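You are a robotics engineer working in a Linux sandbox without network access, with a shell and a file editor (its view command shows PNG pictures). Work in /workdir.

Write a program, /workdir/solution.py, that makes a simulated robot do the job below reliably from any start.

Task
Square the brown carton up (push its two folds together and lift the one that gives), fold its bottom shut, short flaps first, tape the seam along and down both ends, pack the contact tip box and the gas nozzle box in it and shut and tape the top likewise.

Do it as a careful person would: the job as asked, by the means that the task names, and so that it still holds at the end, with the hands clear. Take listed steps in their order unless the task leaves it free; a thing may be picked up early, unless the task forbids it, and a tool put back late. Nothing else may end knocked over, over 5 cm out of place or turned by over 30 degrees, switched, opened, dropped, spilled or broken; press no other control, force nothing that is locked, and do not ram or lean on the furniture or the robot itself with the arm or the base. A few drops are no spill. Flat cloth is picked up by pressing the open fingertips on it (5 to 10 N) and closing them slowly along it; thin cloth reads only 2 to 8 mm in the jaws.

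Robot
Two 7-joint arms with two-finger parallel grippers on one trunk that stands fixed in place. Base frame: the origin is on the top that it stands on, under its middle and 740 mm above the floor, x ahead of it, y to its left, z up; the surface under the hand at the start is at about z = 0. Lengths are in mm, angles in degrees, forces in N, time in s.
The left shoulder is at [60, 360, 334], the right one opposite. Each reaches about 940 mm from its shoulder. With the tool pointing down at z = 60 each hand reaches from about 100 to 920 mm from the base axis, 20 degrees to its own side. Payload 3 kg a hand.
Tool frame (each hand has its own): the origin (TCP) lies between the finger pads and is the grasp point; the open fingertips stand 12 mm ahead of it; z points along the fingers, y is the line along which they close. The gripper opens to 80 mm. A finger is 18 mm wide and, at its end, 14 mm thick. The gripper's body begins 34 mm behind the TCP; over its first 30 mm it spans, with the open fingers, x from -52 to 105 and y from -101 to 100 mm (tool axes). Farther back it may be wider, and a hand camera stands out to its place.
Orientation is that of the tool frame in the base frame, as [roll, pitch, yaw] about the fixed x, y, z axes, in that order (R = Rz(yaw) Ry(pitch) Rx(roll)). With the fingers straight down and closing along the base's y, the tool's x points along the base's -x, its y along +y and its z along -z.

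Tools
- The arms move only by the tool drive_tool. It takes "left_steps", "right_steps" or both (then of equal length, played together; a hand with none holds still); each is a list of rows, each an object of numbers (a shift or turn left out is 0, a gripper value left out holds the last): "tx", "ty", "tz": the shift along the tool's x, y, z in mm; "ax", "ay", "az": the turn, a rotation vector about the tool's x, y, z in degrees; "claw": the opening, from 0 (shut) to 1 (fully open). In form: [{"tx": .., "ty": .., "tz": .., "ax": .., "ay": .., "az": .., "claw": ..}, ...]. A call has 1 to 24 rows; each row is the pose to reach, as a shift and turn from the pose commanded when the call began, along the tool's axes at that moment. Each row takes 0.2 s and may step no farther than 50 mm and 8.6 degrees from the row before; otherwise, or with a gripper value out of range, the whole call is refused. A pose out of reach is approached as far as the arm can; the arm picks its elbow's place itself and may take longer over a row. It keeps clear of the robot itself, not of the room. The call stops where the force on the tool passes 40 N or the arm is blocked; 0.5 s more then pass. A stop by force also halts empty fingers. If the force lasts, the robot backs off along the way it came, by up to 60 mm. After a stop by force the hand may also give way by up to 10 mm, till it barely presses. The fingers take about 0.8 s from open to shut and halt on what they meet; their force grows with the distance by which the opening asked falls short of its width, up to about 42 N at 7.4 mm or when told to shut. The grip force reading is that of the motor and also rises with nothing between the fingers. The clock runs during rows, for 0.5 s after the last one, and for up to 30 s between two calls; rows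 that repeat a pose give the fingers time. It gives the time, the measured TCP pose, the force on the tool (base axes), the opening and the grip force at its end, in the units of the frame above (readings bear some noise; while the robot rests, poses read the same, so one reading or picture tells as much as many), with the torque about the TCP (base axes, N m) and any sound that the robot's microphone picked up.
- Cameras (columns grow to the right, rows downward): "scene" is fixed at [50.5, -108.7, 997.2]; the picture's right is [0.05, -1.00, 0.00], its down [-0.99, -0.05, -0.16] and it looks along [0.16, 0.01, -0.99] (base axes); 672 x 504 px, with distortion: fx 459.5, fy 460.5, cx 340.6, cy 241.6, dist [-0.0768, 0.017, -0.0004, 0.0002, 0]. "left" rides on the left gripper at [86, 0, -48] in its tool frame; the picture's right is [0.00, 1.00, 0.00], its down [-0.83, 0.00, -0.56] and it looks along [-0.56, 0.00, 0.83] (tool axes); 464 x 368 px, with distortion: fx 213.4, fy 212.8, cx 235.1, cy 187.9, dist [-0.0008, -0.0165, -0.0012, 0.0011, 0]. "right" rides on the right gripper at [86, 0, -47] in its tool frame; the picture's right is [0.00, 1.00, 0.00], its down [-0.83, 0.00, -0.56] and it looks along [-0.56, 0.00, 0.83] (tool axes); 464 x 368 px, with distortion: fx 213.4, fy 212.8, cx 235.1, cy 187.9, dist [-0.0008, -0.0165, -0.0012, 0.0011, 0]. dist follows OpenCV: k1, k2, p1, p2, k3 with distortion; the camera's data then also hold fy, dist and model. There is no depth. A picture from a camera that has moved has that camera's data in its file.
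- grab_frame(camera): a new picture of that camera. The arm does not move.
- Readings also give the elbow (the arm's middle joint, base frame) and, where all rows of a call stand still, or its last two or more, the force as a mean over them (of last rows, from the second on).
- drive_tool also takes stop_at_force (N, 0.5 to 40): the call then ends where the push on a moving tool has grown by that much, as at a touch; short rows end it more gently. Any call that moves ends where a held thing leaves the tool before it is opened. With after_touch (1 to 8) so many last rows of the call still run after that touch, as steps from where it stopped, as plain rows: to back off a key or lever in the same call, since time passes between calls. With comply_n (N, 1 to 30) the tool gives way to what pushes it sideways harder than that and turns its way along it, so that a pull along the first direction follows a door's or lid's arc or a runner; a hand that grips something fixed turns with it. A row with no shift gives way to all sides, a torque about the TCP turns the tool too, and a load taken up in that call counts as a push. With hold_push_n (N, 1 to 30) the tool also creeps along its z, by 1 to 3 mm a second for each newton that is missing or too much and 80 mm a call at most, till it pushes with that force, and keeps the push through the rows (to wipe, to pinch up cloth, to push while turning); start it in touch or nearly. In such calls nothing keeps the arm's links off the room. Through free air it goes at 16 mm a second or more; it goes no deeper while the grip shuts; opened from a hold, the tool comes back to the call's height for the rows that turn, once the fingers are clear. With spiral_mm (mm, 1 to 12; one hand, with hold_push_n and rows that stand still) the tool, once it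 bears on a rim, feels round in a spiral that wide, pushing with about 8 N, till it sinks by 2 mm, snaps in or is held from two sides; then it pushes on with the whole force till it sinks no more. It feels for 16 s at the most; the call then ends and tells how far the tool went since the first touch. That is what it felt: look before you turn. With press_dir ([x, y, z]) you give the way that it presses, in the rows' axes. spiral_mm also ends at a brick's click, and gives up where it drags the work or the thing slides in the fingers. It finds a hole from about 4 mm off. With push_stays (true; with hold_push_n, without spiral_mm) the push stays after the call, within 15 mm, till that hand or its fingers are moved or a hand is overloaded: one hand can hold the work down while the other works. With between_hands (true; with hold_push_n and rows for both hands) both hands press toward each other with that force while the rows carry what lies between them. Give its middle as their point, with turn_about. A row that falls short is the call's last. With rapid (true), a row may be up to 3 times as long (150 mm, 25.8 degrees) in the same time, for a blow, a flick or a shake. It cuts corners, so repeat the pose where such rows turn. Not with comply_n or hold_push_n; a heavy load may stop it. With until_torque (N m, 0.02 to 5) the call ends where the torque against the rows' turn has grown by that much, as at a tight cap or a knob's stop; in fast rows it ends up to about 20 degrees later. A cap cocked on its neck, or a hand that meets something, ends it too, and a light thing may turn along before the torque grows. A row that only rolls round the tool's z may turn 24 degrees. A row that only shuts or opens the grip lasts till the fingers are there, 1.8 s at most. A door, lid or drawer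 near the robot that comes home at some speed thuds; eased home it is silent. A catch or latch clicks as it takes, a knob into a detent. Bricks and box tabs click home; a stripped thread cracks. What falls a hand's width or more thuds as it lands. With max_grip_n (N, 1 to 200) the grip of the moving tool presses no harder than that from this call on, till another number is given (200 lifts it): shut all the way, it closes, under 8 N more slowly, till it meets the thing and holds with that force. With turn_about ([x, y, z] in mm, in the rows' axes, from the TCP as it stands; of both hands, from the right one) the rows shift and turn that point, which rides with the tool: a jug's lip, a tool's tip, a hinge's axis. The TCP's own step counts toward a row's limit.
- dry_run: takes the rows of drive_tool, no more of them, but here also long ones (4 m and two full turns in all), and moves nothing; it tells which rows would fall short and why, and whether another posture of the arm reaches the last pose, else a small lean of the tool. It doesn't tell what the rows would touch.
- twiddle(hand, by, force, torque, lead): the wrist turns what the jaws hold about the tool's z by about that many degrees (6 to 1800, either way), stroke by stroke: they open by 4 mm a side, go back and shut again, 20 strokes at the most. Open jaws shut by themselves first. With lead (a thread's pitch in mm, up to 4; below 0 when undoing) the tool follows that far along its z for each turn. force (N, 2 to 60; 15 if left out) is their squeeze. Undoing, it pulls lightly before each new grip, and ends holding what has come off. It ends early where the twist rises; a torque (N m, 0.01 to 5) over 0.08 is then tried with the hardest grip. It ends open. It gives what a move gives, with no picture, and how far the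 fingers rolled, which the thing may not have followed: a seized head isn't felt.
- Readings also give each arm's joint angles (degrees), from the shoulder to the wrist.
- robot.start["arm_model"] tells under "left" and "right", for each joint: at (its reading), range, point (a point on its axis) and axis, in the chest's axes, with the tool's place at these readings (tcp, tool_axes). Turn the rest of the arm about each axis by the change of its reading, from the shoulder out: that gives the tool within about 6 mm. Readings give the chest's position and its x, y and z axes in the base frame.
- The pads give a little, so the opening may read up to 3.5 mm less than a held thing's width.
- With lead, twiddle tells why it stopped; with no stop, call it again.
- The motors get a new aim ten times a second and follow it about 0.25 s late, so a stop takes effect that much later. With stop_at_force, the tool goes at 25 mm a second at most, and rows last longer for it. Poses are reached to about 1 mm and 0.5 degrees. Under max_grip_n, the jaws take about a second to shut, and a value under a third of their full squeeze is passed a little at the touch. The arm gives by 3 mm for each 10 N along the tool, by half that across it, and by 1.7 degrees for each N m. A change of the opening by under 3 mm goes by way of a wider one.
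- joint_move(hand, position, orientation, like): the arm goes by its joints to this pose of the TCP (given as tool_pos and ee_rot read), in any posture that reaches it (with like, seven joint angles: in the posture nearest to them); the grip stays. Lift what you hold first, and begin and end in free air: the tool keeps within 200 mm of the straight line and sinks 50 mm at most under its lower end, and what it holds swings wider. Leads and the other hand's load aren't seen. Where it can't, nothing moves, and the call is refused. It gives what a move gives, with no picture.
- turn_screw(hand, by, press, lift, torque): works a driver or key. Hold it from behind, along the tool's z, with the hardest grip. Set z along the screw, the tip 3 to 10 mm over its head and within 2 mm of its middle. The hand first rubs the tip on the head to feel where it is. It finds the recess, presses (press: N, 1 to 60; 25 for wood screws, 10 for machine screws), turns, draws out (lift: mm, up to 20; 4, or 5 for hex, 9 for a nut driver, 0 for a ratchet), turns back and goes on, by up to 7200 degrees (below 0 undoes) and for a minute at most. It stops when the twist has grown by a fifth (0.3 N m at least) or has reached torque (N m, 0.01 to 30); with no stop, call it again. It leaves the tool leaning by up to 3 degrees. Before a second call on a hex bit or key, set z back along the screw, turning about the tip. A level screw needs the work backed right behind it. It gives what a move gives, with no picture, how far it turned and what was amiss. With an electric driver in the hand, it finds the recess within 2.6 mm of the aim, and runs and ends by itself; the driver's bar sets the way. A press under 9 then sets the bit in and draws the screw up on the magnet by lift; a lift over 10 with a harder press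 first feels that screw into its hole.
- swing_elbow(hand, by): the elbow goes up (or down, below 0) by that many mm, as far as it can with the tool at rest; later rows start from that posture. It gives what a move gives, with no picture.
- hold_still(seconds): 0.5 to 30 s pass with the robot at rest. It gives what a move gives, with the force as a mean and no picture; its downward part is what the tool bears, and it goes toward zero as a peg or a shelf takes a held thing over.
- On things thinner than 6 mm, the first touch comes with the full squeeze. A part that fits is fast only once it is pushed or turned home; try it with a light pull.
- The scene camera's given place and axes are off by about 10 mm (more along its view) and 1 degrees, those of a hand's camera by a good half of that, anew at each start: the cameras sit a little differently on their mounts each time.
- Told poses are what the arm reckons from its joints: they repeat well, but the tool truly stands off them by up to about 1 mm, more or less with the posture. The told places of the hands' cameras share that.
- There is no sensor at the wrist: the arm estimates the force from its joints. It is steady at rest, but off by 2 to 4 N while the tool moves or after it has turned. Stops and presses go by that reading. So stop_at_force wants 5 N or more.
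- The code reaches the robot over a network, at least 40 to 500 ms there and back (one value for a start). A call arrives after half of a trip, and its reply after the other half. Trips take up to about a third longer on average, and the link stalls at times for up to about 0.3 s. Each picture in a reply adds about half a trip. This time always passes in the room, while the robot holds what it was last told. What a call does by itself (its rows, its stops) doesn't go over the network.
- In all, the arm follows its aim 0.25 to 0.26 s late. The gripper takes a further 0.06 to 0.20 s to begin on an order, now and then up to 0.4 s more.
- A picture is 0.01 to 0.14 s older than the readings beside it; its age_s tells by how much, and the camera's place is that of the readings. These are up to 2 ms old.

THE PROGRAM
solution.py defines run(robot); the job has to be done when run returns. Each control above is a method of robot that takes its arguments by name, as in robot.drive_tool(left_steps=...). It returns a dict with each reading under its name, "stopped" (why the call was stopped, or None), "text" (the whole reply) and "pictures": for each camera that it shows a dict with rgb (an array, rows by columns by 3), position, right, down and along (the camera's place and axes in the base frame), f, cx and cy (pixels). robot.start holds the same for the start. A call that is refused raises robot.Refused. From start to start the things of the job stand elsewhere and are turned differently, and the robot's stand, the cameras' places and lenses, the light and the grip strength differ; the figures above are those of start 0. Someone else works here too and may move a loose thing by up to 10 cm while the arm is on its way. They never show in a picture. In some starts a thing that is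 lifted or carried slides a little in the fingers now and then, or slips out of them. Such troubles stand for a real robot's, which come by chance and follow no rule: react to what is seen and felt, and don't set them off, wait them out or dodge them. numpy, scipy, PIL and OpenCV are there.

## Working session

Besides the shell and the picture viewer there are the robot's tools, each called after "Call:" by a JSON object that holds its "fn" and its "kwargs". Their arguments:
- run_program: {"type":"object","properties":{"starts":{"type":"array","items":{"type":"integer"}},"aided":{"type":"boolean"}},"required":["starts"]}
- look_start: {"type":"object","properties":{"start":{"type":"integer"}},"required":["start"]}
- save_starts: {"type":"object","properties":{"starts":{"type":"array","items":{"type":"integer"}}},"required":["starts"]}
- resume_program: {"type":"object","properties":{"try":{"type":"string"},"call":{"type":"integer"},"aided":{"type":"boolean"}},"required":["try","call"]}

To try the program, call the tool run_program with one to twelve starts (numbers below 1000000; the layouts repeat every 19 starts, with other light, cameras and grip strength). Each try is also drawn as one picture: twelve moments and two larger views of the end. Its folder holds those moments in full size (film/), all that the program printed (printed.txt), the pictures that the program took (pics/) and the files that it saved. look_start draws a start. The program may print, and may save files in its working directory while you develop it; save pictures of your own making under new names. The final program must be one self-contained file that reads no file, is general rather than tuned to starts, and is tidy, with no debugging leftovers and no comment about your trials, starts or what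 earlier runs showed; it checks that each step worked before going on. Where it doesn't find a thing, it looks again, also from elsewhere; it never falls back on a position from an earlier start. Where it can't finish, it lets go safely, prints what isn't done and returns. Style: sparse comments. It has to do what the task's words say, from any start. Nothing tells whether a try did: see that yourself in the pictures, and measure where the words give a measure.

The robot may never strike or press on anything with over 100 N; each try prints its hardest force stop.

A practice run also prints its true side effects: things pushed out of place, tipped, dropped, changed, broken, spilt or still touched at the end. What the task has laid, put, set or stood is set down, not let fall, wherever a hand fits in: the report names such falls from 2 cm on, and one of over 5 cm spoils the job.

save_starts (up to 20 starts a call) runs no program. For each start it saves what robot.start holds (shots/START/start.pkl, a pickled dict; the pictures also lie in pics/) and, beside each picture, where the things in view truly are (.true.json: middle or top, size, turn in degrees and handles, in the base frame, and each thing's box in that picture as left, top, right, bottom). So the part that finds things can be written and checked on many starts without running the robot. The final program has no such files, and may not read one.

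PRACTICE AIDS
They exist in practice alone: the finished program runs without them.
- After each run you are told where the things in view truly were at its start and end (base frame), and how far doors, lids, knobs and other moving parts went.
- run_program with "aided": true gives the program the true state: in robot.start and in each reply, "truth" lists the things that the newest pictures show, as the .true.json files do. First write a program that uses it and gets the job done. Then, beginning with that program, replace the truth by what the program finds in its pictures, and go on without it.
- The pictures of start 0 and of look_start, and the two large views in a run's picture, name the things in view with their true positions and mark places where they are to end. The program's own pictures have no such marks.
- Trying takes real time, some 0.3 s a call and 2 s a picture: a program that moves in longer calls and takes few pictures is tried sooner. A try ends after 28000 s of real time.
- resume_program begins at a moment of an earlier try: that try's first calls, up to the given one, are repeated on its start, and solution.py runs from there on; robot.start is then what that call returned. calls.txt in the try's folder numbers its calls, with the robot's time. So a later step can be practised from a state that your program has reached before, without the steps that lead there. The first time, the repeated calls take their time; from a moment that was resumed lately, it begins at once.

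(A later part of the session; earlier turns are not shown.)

```bash
cd /workdir; cat src/e_job.py
```

```text
# ---------------------------------------------------------------- the job

TIP = (0, 0, 12)
UPRIGHT = np.array([[-1, 0, 0, 0], [0, 0, 1, 0], [0, 1, 0, 0], [0, 0, 0, 1.]])
GUN_BALLS = np.array([(38, 10, 29, 60), (95, -30, 29, 36), (140, -48, 29, 30), (-90, -18, 29, 22), (-135, -18, 29, 22)], float)
OPENING = {GUN: 55, BOXES[0]: 71, BOXES[1]: 61}
SKEWS = [rz(t) for t in (0, 12, -12)], [rx(r) @ rz(t) for r in (0, 10, -10) for t in (0, 12, -12, 24, -24)]


def arc(angle, bite=None):
    """A flap's free edge (inward, up) from its crease, pressed in a little while it stands steep."""
    r = 71 - (np.interp(angle, [0, 45, 70], [4.5, 1, 0]) if bite is None else bite)
    return r * sin(angle) - 2 * cos(angle) * (angle > 0), r * cos(angle) + 2 * sin(angle)


def gun_at(F, x, z, lean):
    """The tape gun with its roller's middle at (x, z) over the seam, set to be drawn toward -x."""
    return F @ tr(x, 0, z) @ rz(180) @ UPRIGHT @ rz(-lean) @ tr(-141, 50, -29)


class Job(Eyes):
    def __init__(self, robot):
        super().__init__(robot)
        self.held, self.hold, self.home, self.packed = {}, {}, {}, set()
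        self.sink, self.trim = 0, np.zeros(3)

    def rest(self, arm):
        if np.abs(self.joints(arm) - REST).max() > 15:
            self.enter({arm: REST})

    def back_off(self):
        """Lifts hands that are low, after a move that went wrong."""
        for arm in ARMS:
            T = self.pose(arm)
            if T[2, 3] < 260:
                self.aim[arm] = T
                self.drive(**{arm: [T @ tr(0, 0, -25), raised(T @ tr(0, 0, -25), 80)]}, step=15)

    def still(self, name, *cameras):
        """A check: looks at a thing again, and tells whether it is about where it was."""
        def check():
            before = self.at[name]
            seen = self.spot(name, *cameras)
            same = all(np.less(gap(before, self.at[name]), (12, 6)))
            if same and name == CARTON:
                self.note(name, before)
            return same and (seen or name == CARTON)
        return check

    def settle(self, arm, depth):
        """A check: sets `sink` so that the hand, now bearing on something, is held back by that depth."""
        def check():
            self.sink += np.clip(depth - self.lag(arm)[2], -4, 4)
            return True
        return check

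    # ---- carrying

    def pick_script(self, name, arm, hold, skew):
        """The jaws may come at the thing askew; it turns square to them as they shut."""
        T, self.target = self.at[name] @ about(hold, skew) @ hold, name

        def gripped():
            self.held[arm], self.hold[arm] = name, hold
            if self.holding(arm):
                self.home.setdefault(name, self.at[name])
                del self.things[name]
                self.set_load(arm)
                return True
        return [{arm: T @ tr(0, 0, -62), 'claw': OPENING[name]}, self.still(name, arm), {arm: T @ tr(0, 0, -32), 'step': 15},
                {arm: T, 'step': 5}, {arm: T, 'claw': 0, 'dwell': 4}, gripped,
                {arm: raised(T, 20), 'step': 7}, {arm: raised(T, 62), 'step': 20}]

    def set_load(self, arm):
        name = self.held[arm]
        length, width, height = SIZE[name]
        B = GUN_BALLS if name == GUN else np.array([(s * length / 4, 0, height / 2, 28) for s in (1, -1)])
        self.load[arm] = np.c_[carry(inv(self.hold[arm]), B[:, :3]), B[:, 3]]

    def holding(self, arm):
        return abs(self.width(arm) - (22 if self.held[arm] == GUN else SIZE[self.held[arm]][1])) < 7

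    def release(self, arm, opening):
        self.grip(arm, opening, dwell=3)
        self.held.pop(arm, None)
        self.load[arm] = []

    def picks(self, name, arms, holds):
        arms = sorted(arms, key=lambda a: abs(np.linalg.norm((self.at[name][:3, 3] - shoulder(a))[:2]) - 480))
        return [(name, a, h, s) for h in holds for s in SKEWS[name == GUN] for a in arms]

    def take(self, name, arms, holds):
        """Picks a thing up with the best of these arms and holds."""
        for _ in range(5):
            for arm in ARMS:
                if np.linalg.norm(self.aim[arm][:3, 3] - self.at[name][:3, 3]) > 220 or arm not in arms:
                    self.rest(arm)
            done = self.perform(self.pick_script, self.picks(name, arms, holds), 7)
            if done and self.holding(done[1]):
                return done[1]
            for arm in list(self.held):
                self.release(arm, OPENING[name])
            if not self.spot(name, *ARMS):
                self.back_off()
                self.search(name)
        raise Trouble(f'could not pick up the {name}')

    def put_script(self, arm, spot):
        name, T = self.held.get(arm), spot @ self.hold[arm]

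        def let_go():
            self.release(arm, self.width(arm) + 24)
            self.note(name, spot)
            return True
        return [{arm: raised(T, 62)}, lambda: self.check_hold(arm), {arm: raised(T, 18), 'step': 20},
                {arm: raised(T, -1), 'step': 4, 'stop_at_force': 12}, let_go, {arm: T @ tr(0, 0, -62), 'step': 20}]

    def check_hold(self, arm, most=(99, 99)):
        """Whether the hand still has its thing, and that has slipped no more than so much; notes how it lies."""
        if not self.holding(arm):
            return False
        before, now = self.hold[arm], self.spot_hold(arm, self.held[arm], self.hold[arm])
        if now is not None:
            self.hold[arm] = now
            self.set_load(arm)
        return all(np.less(gap(before, self.hold[arm]), most))

    def put(self, arm, spots):
        """Sets the held thing down on the best of these spots, or finds it again if it was lost on the way."""
        name = self.held[arm]
        for _ in range(3):
            if self.check_hold(arm) and self.perform(self.put_script, [(arm, s) for s in spots], 9) or arm not in self.held:
                return
            if not self.holding(arm):
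                break
        self.release(arm, 80)
        self.back_off()
        self.search(name)

    def box_holds(self, name):
        return [rz(yaw) @ down([x, 0, SIZE[name][2] - 9], 0, tilt)
                for x, tilt in ((0, 0), (0, 15), (0, -12), (15, 30), (20, 45)) for yaw in (0, 180)]

    def gun_holds(self):
        return [down([x, -17.4, 30], yaw, tilt) for x, yaw, tilt in
                ((-45, 180, 12), (-45, 180, 3), (-45, 180, 22), (-47, 180, 35), (-50, 180, -5), (-52, 0, 5), (-62, 0, 15))]

    # ---- making room

    def in_way(self, name, pose):
        """Whether a thing there would stand where the carton is drawn along or worked on."""
        corners = carry(pose, outline(name))
        sweep = [mix(self.at[CARTON], self.opening_place(), s) for s in np.linspace(.1, 1, 6)]
        return to_box(corners, tr(290, 55), [140, 405, 50]).min() < 0 or to_box(corners, self.work, [104, 74, 50]).min() < 85 or \
            min(to_box(corners, T, [170, 117, 50]).min() for T in sweep) < 10

    def spare_spots(self, name, arms, xs, ys, yaws):
        """Vacant places out of the way, the roomiest and handiest first."""
        points, found = self.obstacles(name), []
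        for spot in (place(x, y, yaw) for x in xs for y in ys for yaw in yaws):
            room = to_box(points, spot, np.array(SIZE[name]) / 2).min()
            if room > 30 and self.on_bench(spot[:3, 3], 60) and not self.in_way(name, spot):
                awkward = min(abs(np.linalg.norm(spot[:2, 3] - shoulder(a)[:2]) - 500) for a in arms)
                found.append((max(awkward, 120) / 3 - min(room, 75), spot))
        return [spot @ rz(turn) for _, spot in sorted(found, key=lambda f: f[0])[:14] for turn in (0, 180)]

    def shift(self, name, arms, holds, spots):
        """Moves a thing to one of the spots, with an arm and a hold that suit both ends of the way."""
        for arm in ARMS:
            self.rest(arm)
        found = []
        for hold, arm in ((h, a) for h in holds for a in arms):
            worth = self.select(self.pick_script, self.picks(name, [arm], [hold]), 9)[1]
            if worth > -2:
                ways = [(T @ hold,) for T in spots]
                worth = min(worth, self.select(lambda T: [{arm: raised(T, 62)}, {arm: [T, T @ tr(0, 0, -62)]}], ways, 9)[1])
            found.append((worth, arm, hold))
            if worth > 9:
                break
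        found.sort(key=lambda f: -f[0])
        best, arm, _ = found[0]
        self.put(self.take(name, [arm], [h for w, a, h in found if a == arm and w > best - 4]), spots)

    def plan_work(self):
        """Picks the work place, and the hold on the gun, with which the left arm tapes the upright carton best."""
        strokes = ((170, -30, 95), (170, -30, 95), (111, -41, 95), (100, 12, 80), (-85, 10, 30), (-113, -41, 22), (-160, -41, 65))
        found = []
        for x in np.minimum((300, 280, 265, 250), self.edge - 82):
            for k, hold in enumerate(self.gun_holds()[:3]):
                F = place(x + 8, 95, 90) @ tr(0, 0, RIM['upright'])
                rows = rows_of({'left': [gun_at(F, *s) @ hold for s in strokes]}, 30, 9)['left']
                found.append((min(12, max(self.options('left', rows, False)[0], default=-99)) + x / 12 - k / 10, x, k))
        _, x, k = max(found)
        self.work, self.tape_holds = place(x, 110, 90), [self.gun_holds()[k], self.gun_holds()[0]]

    def clear_bench(self):
        for name in sorted(BOXES, key=lambda n: -self.at[n][0, 3]):
            for _ in range(3):
                if self.in_way(name, self.at[name]):
                    spots = self.spare_spots(name, ARMS, range(95, 601, 25), range(-480, 481, 40), (0, 90))
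                    self.shift(name, ARMS, self.box_holds(name), spots)

    def pass_gun(self):
        """Brings a tape gun that lies on the right to where the left hand can take it."""
        for _ in range(3):
            if self.at[GUN][1, 3] > 0:
                return
            spots = self.spare_spots(GUN, ['right'], range(400, 601, 20), range(220, 441, 20), (90, 70, 110))
            self.shift(GUN, ['right'], self.gun_holds(), spots)
        raise Trouble('could not bring the tape gun over')

    def return_gun(self):
        home = self.home[GUN]
        for _ in range(4):
            self.spot(GUN, *CAMERAS)
            if all(np.less(gap(self.at[GUN], home), (41, 25))):
                return
            self.shift(GUN, ['left' if home[1, 3] > 0 else 'right'], self.gun_holds(), self.near(home))
        raise Trouble('could not put the tape gun back')

    @staticmethod
    def near(T):
        return [T] + [T @ place(r * cos(a), r * sin(a), turn) for r, turns in ((18, (0,)), (30, (0, 16, -16)))
                      for turn in turns for a in (90, -90, 45, -45, 0, 180)]

    # ---- squaring

    def opening_place(self):
        side = np.sign(heading(self.at[CARTON]))
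        return place(min(297, self.edge - 65), -25 * side, 99 * side)

    def drag_way(self, goal):
        """The way for the flat carton that keeps it farthest from everything else."""
        start, points = self.at[CARTON], self.obstacles(CARTON)
        room = lambda T: to_box(points, T, [170, 117, 500]).clip(None, 25)
        had = np.minimum(room(start), room(goal))
        best = (np.inf, None)
        for k in range(60):
            via = mix(start, goal, self.rng.uniform(.2, .8)) @ place(*self.rng.normal(0, [1.5 * k, 1.5 * k, k / 2]))
            way = [mix(a, b, s) for a, b in ((start, via), (via, goal)) for s in np.linspace(.2, 1, 5)]
            cost = max((had - room(T)).max() for T in way) + (gap(start, via)[0] + gap(via, goal)[0]) / 15
            if cost < best[0] and self.on_bench(via[:3, 3], 50):
                best = (cost, via)
        return [T for T in (best[1], goal) if T is not None]

    def drag_script(self, way, arm, x, y, yaw):
        at = lambda T, z: T @ tr(x, y, z - self.sink) @ ry(-2 * (x < -30)) @ down([0, 0, 0], yaw, 0, TIP)
        start, self.target = self.at[CARTON], CARTON
        way = [mix(a, b, s) for a, b in zip([start] + way, way) for s in (.5, 1)]
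        return [{arm: at(start, 150), 'claw': 80}, self.still(CARTON, arm, 'scene'), {arm: at(start, 28), 'step': 25},
                {arm: at(start, 11), 'step': 4}, self.settle(arm, 3), {arm: at(start, 11)}, self.settle(arm, 3),
                {arm: [at(T, 11) for T in way], 'step': 10, 'turn': 3}, {arm: at(way[-1], 130), 'step': 25}]

    def fetch_carton(self):
        for _ in range(5):
            goal = self.opening_place()
            miss = np.abs(self.at[CARTON][:2, 3] - goal[:2, 3])
            if miss[0] < 12 and miss[1] < 30 and gap(goal, self.at[CARTON])[1] < 6:
                return
            self.sink, way = 0, self.drag_way(goal)
            arms = sorted(ARMS, key=lambda a: SIDE[a] * self.at[CARTON][1, 3])
            self.rest(arms[1])
            variants = [(way, arms[0], x, y, yaw) for y in (0, 40, -40) for x in (30, 70, -80, 110, -110)
                        for yaw in (90, -90, 45, -45, 135, -135, 0, 180)]
            if self.perform(self.drag_script, variants):
                self.note(CARTON, goal)
            self.watch()
        raise Trouble('could not draw the flat carton to the middle')

    def square_script(self, tube):
        """One hand stops a fold while the other presses the far fold toward it and carries it up and over."""
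        flat, self.target = self.at[CARTON] @ tr(-70), CARTON
        lifter = 'left' if heading(flat) > 0 else 'right'
        stopper = OTHER[lifter]
        far = lambda C, x, z: C @ down([x, 0, z], 180, 8, (-9, 0, 12))
        near = lambda C, x, z, tilt=3: C @ down([x, 0, z + 18 * sin(tilt)], 0, -tilt, (-9, 0, 12))
        over = lambda a, dz=0: far(tube, 98.5 + 140 * cos(a), dz + 2 + 139 * sin(a))
        swing = []
        for a, squeeze, tilt, z in ((2, 19, 3, 2), (6, 19, 3, 2), (12, 16, 3, 2), (20, 12, 3, 2.5), (30, 9, 5, 3), (45, 7, 10, 3.5),
                                    (60, 5, 17, 3.5), (72, 4, 24, 4), (84, 3, 33, 7), (96, 2, 38, 11)):
            C = mix(flat, tube, min(1, 1 - cos(a)))
            swing.append({lifter: far(C, 98.5 + 140 * cos(a) + 2 * sin(a) - squeeze / 2, 2 + 139 * sin(a)),
                          stopper: near(C, squeeze / 2 - 100 - 3 * sin(a), z, tilt), 'step': 6, 'turn': 2})
        return [{lifter: far(flat, 258, 100), stopper: near(flat, -118, 100), 'claw': 60}, self.still(CARTON, *ARMS),
                {lifter: far(flat, 256, 22), stopper: near(flat, -116, 16), 'step': 25},
                {lifter: far(flat, 255, 7), stopper: near(flat, -115, 2.5), 'step': 4},
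                {lifter: far(flat, 238, 7), stopper: near(flat, -100, 2), 'step': 4}, *swing,
                {lifter: over(102, -2), stopper: near(tube, -118, 14, 38), 'step': 4},
                {stopper: [near(tube, -155, 25, 35), near(tube, -185, 90, 25)], 'step': 15},
                {lifter: [over(a) for a in (112, 122, 128)], 'step': 8},
                {lifter: over(138), 'step': 3, 'stop_at_force': 15},
                {lifter: [over(a, (135 - a) / 2) for a in (125, 110, 90)] + [over(85, 60)], 'step': 8}]

    def square(self):
        for _ in range(4):
            if self.stance != 'flat':
                return
            self.fetch_carton()
            flat, side = self.at[CARTON], np.sign(heading(self.at[CARTON]))
            done = self.perform(self.square_script, [(place(self.opening_place()[0, 3], y * side, 90 * side),) for y in (45, 25)])
            if done:
                self.bottom = -side
                self.watch(('lying', place(*done[0][:2, 3], 90)), ('flat', flat))
            else:
                self.back_off()
                self.watch()
        raise Trouble('could not square the carton')

    # ---- turning over

    def roll_script(self, angle, grip, roll, lean):
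        """Both hands take the carton by its ends and carry it to the work place, rolling it about its length."""
        shares, self.target = np.linspace(0, 1, 1 + int(abs(angle)) // 15), CARTON
        a = abs(angle) * shares
        if angle == 180:
            high = np.maximum(74 * sin(a) + np.maximum(116 * cos(a), -50 * cos(a)), np.interp(a, [0, 90, 130, 180], [0, 118, 100, 0]))
        else:
            high = 74 * cos(a) + 116 * sin(a)
        high[1:-1] += 12

        def hand(arm, i, out):
            s, turn = shares[i], angle * shares[i]
            T = tr(30 * sin(180 * s), 0, high[i]) @ mix(self.at[CARTON], self.work, s) @ rx(turn) @ tr(0, 0, grip) @ rx(roll)
            tilt = -15 * cos(roll + turn) - lean * sin(roll + turn)
            return T @ rz(90 - 90 * SIDE[arm]) @ tr(104 + out + 9 * abs(sin(tilt))) @ ry(tilt - 90) @ tr(0, 0, -12)
        hands = lambda rows, out, **more: dict({arm: [hand(arm, i, out) for i in rows] for arm in ARMS}, **more)
        return [dict({arm: hand(arm, 0, 35) for arm in ARMS}, claw=40), self.still(CARTON, 'scene'), hands([0], 6, step=20),
                hands([0], -3.5, step=3), hands(range(1, len(a) - 1), -3.5, step=15, turn=5),
                hands([-1], -3.5, step=6, turn=3), hands([-1], 4, step=4), hands([-1], 35, step=20)]

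    def slide_script(self, arm, x, yaw):
        """Presses on both long flaps and slides the carton back to the work place."""
        start, self.target = self.at[CARTON], CARTON
        at = lambda T, z: T @ down([x, 0, RIM[self.stance] + z], yaw, 0, TIP)
        via = tr(0, -min(60, 4 * gap(start, self.work)[1])) @ mix(start, self.work, .6)
        return [{arm: at(start, 100), 'claw': 80}, {arm: at(start, 55), 'step': 20}, {arm: at(start, 14), 'step': 8},
                {arm: at(start, -1), 'step': 4}, {arm: [at(via, -1), at(self.work, -1)], 'step': 8, 'turn': 2},
                {arm: [at(self.work, 40), at(self.work, 100)], 'step': 15}]

    def centre(self, off):
        """Brings the carton back to the work place if it is more than that far from it."""
        for _ in range(3):
            if any(np.greater(gap(self.at[CARTON], self.work), (off, off / 3))):
                self.rest('left')
                if self.perform(self.slide_script, [('right', x, yaw) for x in (0, -40, 40) for yaw in (0, 180)]):
                    self.note(CARTON, self.work)
                self.watch()

    def turn_over(self, stance):
        angle = 90 * self.bottom if self.stance == 'lying' else 180
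        grip, rolls = {-90: (40, (-30, -20)), 90: (35, (-135, -125)), 180: (-13, (-165, -180))}[angle]
        variants = [(angle, grip, roll, lean) for roll in rolls for lean in (15, 25)]
        for _ in range(4):
            if self.stance == stance:
                return
            if angle == 180:
                self.centre(15)
            if self.perform(self.roll_script, variants):
                self.watch((stance, self.work), (self.stance, self.at[CARTON]))
                if angle == 180 and self.tape_runs('bottom up').min() > 0:
                    self.suppose('bottom up', self.at[CARTON])
            else:
                self.watch()
        raise Trouble('could not turn the carton over')

    # ---- flaps

    def rim(self):
        self.target = CARTON
        return self.at[CARTON] @ tr(0, 0, RIM[self.stance])

    def short_script(self, end, arm, side):
        def at(*a):
            inward, up = arc(*a)
            return self.rim() @ down([end * (102 - inward), side * 33, up - 4], -90 * side, 0, TIP)
        return [{arm: at(0, -35), 'claw': 0}, self.still(CARTON, OTHER[arm], 'scene'), {arm: at(0, -3), 'step': 20}, {arm: at(0), 'step': 3},
                {arm: [at(a) for a in (10, 20, 30, 45, 60, 75, 90, 104)], 'step': 7},
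                {arm: [at(80, 0), at(55, -5), at(35, -55)], 'step': 15}]

    def long_pose(self, side, x, tilts, angle, bite=None, out=0):
        inward, up = arc(angle, bite)
        tilt = np.interp(angle, [0, 52, 90], tilts)
        return self.rim() @ down([x, side * (72 - inward + out), up + 3 * sin(tilt)], -90 * side, -tilt, TIP)

    def first_long_script(self, side, arm):
        """One hand keeps both short flaps down till the long flap that the other folds has caught them."""
        holder = OTHER[arm]
        hold = lambda z, x=0: self.rim() @ down([x * SIDE[holder], -side * 37, z], 90 * side, 0, TIP)
        at = lambda *a: self.long_pose(side, 55 * SIDE[arm], (22, 55, 25), *a)
        return [{holder: hold(105), arm: at(0, -40, 70), 'claw': {holder: 80, arm: 0}}, self.still(CARTON, 'scene'),
                {holder: hold(45), 'step': 20}, {holder: hold(-2), 'step': 6},
                {arm: [at(0, -20), at(0, -3)], 'step': 20}, {arm: at(0), 'step': 3},
                {arm: [at(a) for a in (10, 20, 30, 41, 52)], 'step': 5},
                {holder: [hold(105), hold(130, 190)], 'step': 25},
                {arm: [at(a) for a in (62, 75, 90)], 'step': 7},
                {arm: [at(70, 0), at(45, -5), at(25, -50)], 'step': 15}]

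    def second_long_script(self, side, arm, tilt):
        at = lambda *a: self.long_pose(side, 0, (tilt,) * 3, *a)
        return [{arm: at(0, -35), 'claw': 0}, self.still(CARTON, OTHER[arm], 'scene'), {arm: at(0, -3), 'step': 20}, {arm: at(0), 'step': 3},
                {arm: [at(a) for a in (10, 20, 30, 45, 60, 75, 90)], 'step': 7},
                {arm: [at(70, 0), at(45, -5), at(25, -50)], 'step': 15}]

    def fold(self):
        """Creases the flaps, each till it stays bent: the short ones, then the long ones."""
        tries = np.zeros(4)
        for _ in range(12):
            f = self.flaps
            if f.min() > 0:
                return
            k = f.argmin()
            if k < 2:
                done = self.perform(self.short_script, [(1 - 2 * k, a, s) for a in ('right', 'left') for s in (-1, 1)])
            elif f[2:].max() == 0:
                done = self.perform(self.first_long_script, [(s, a) for s in (-1, 1) for a in ARMS])
                k += bool(done) and done[0] < 0
            else:
                done = self.perform(self.second_long_script, [(5 - 2 * k, a, t) for a in ('right', 'left') for t in (10, 25)])
            if done:
                f[k], tries[k] = 60 if k < 2 else 40, tries[k] + 1
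            else:
                self.back_off()
            self.watch()
            if tries[k] < 3 and self.flap_angles()[k] < 15:
                f[k] = 0
        raise Trouble('could not fold the flaps')

    # ---- taping

    def feel(self, axis, sign, depth):
        """A check: shifts the roller's way so that it is held back by that depth where it bears now."""
        def check():
            roller = carry(inv(self.hold['left']), ROLLER)
            held = (carry(self.pose('left'), roller) - carry(self.aim['left'], roller)) @ self.rim()[:3, axis]
            self.trim[axis] += sign * np.clip(sign * held - depth, -5, 5)
            return self.holding('left')
        return check

    def tape_script(self, x, tilt):
        """The left hand draws the gun up one end, along the seam and down the other; the right holds the carton."""
        F = self.rim()
        gun = lambda *a: gun_at(F @ tr(self.trim), *a) @ self.hold['left']
        seam = lambda x, z: F @ down([x, 0, z + 4.5], 0, -tilt, TIP)
        flap = lambda y, z: F @ down([x, y, z + 7], 90, 52, TIP)
        aside = lambda x, y, back, yaw, lean: F @ tr(x, y, 38) @ ry(-back) @ down([0, 0, 0], yaw, lean, TIP)
        check = lambda: self.check_hold('left', (25, 14))
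        first, top, last = self.feel(0, 1, 5), self.feel(2, 1, 3), self.feel(0, -1, 2.8)
        return [{'left': gun(170, -30, 95), 'right': seam(-45, 100)}, lambda: self.check_hold('left', (14, 8)),
                self.still(CARTON, 'scene'), {'right': seam(-45, 55), 'step': 20, 'claw': 80},
                {'right': seam(-45, 22), 'step': 8}, {'right': seam(-45, 8), 'step': 4, 'claw': 56},
                {'right': seam(-45, -4), 'step': 3, 'claw': 40},
                {'left': gun(128, -41, 95), 'step': 12}, {'left': gun(111.5, -41, 95), 'step': 3}, first,
                {'left': gun(111.5, -41, 95)}, first, {'left': [gun(111.5, -40, 95), gun(111.5, 0, 95)], 'step': 5},
                {'left': [gun(104 + 7.5 * cos(a), 2 + 11 * sin(a), 95 - a / 6) for a in (0, 30, 60, 90)], 'step': 3},
                {'left': gun(88, 11.5, 80), 'step': 4}, top, {'left': gun(70, 11.5, 80), 'step': 6},
                {'right': [seam(-50, 12), aside(-75, 10, 35, 10, 5), aside(-85, 40, 25, 80, 25), flap(57, 35)], 'step': 20},
                {'right': flap(57, 10), 'step': 12, 'claw': 80}, {'right': flap(57, -4), 'step': 4}, check,
                {'left': [gun(30, 11, 70), gun(-85, 9.5, 30)], 'step': 8, 'turn': 3}, check,
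                {'left': [gun(-104 - 9.5 * cos(a), 2 + 8.5 * sin(a), 22) for a in (90, 60, 30, 0)] + [gun(-113.5, -8, 22)], 'step': 3},
                last, {'left': gun(-113.5, -14, 22), 'step': 3}, last, {'left': gun(-113.5, -41, 22), 'step': 5},
                {'left': gun(-142, -41, 22), 'step': 6}, {'left': gun(-155, 50, 50), 'step': 20}, {'right': flap(70, 80), 'step': 20}]

    def tape(self):
        for _ in range(5):
            self.centre(15)
            self.take(GUN, ['left'], self.tape_holds)
            origin, home, self.trim = self.at[GUN], self.home[GUN], np.zeros(3)
            if home[1, 3] > 0:
                origin = home if self.stance == 'upright' else tr(0, max(0, 470 - home[1, 3])) @ home
            if self.perform(self.tape_script, [(x, tilt) for tilt in (27, 35) for x in (-10, 10)], 9):
                self.flaps[:] = 90
            else:
                self.back_off()
            self.rest('right')
            self.put('left', self.near(origin))
            self.watch()
            if self.tape_runs(self.stance).min() > 28:
                return
        raise Trouble('could not tape the seam')

    # ---- packing

    def pack_script(self, arm, x, yaw):
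        T = self.rim() @ down([x, 0, 0], yaw)
        return [{arm: raised(T, 125)}, lambda: self.check_hold(arm), self.still(CARTON, 'scene'), {arm: raised(T, 45), 'step': 12},
                lambda: self.release(arm, self.width(arm) + 14) or True, {arm: raised(T, 125), 'step': 20}]

    def pack(self):
        for name, x in zip(BOXES * 4, (-40, 40) * 4):
            if name in self.packed:
                continue
            arm = self.take(name, ARMS, self.box_holds(name))
            self.rest(OTHER[arm])
            for _ in range(3):
                if arm in self.held and self.holding(arm):
                    self.perform(self.pack_script, [(arm, x, yaw) for yaw in (90, -90)])
            if arm in self.held and self.holding(arm):
                raise Trouble(f'could not bring the {name} to the carton')
            self.release(arm, 80)
            if self.in_carton(name, self.look(arm, 'scene')) or not self.search(name, False) or gap(self.at[name], self.at[CARTON])[0] < 95:
                self.packed.add(name)
                self.things.pop(name, None)
        self.watch()
        if len(self.packed) < len(BOXES):
            raise Trouble('could not pack the boxes')

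    # ---- the whole job

    def steps(self):
        return [('find the things', self.survey), ('choose the work place', self.plan_work),
                ('bring the tape gun over', self.pass_gun), ('make room', self.clear_bench), ('square the carton', self.square),
                ('stand it bottom up', lambda: self.turn_over('bottom up')), ('fold the bottom', self.fold), ('tape the bottom', self.tape),
                ('stand it upright', lambda: self.turn_over('upright')), ('pack the boxes', self.pack),
                ('fold the top', self.fold), ('tape the top', self.tape), ('put the tape gun back', self.return_gun)]

    def withdraw(self):
        """Sets down what the hands hold, where it was taken from, and takes them clear."""
        self.back_off()
        for arm, name in list(self.held.items()):
            self.put(arm, self.near(self.at[name]))
        for arm in ARMS:
            self.rest(arm)

    def attempt(self, *actions):
        """What went wrong in these actions, or None."""
        try:
            for action in actions:
                action()
        except (Trouble, self.robot.Refused) as trouble:
            return trouble

    def do_all(self):
        steps = self.steps()
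        for k, (_, step) in enumerate(steps):
            trouble = self.attempt(step) and self.attempt(self.withdraw, *[self.watch] * (CARTON in self.at), step)
            if trouble:
                print(f'Stopped: {trouble}. Not done: ' + ', '.join(name for name, _ in steps[k:]) + '.')
                if GUN in self.home and GUN not in self.held.values():
                    self.attempt(self.return_gun)
                break
        else:
            print('The carton is squared, packed, and taped at the bottom and the top.')
        self.attempt(self.withdraw)


def run(robot):
    Job(robot).do_all()
```

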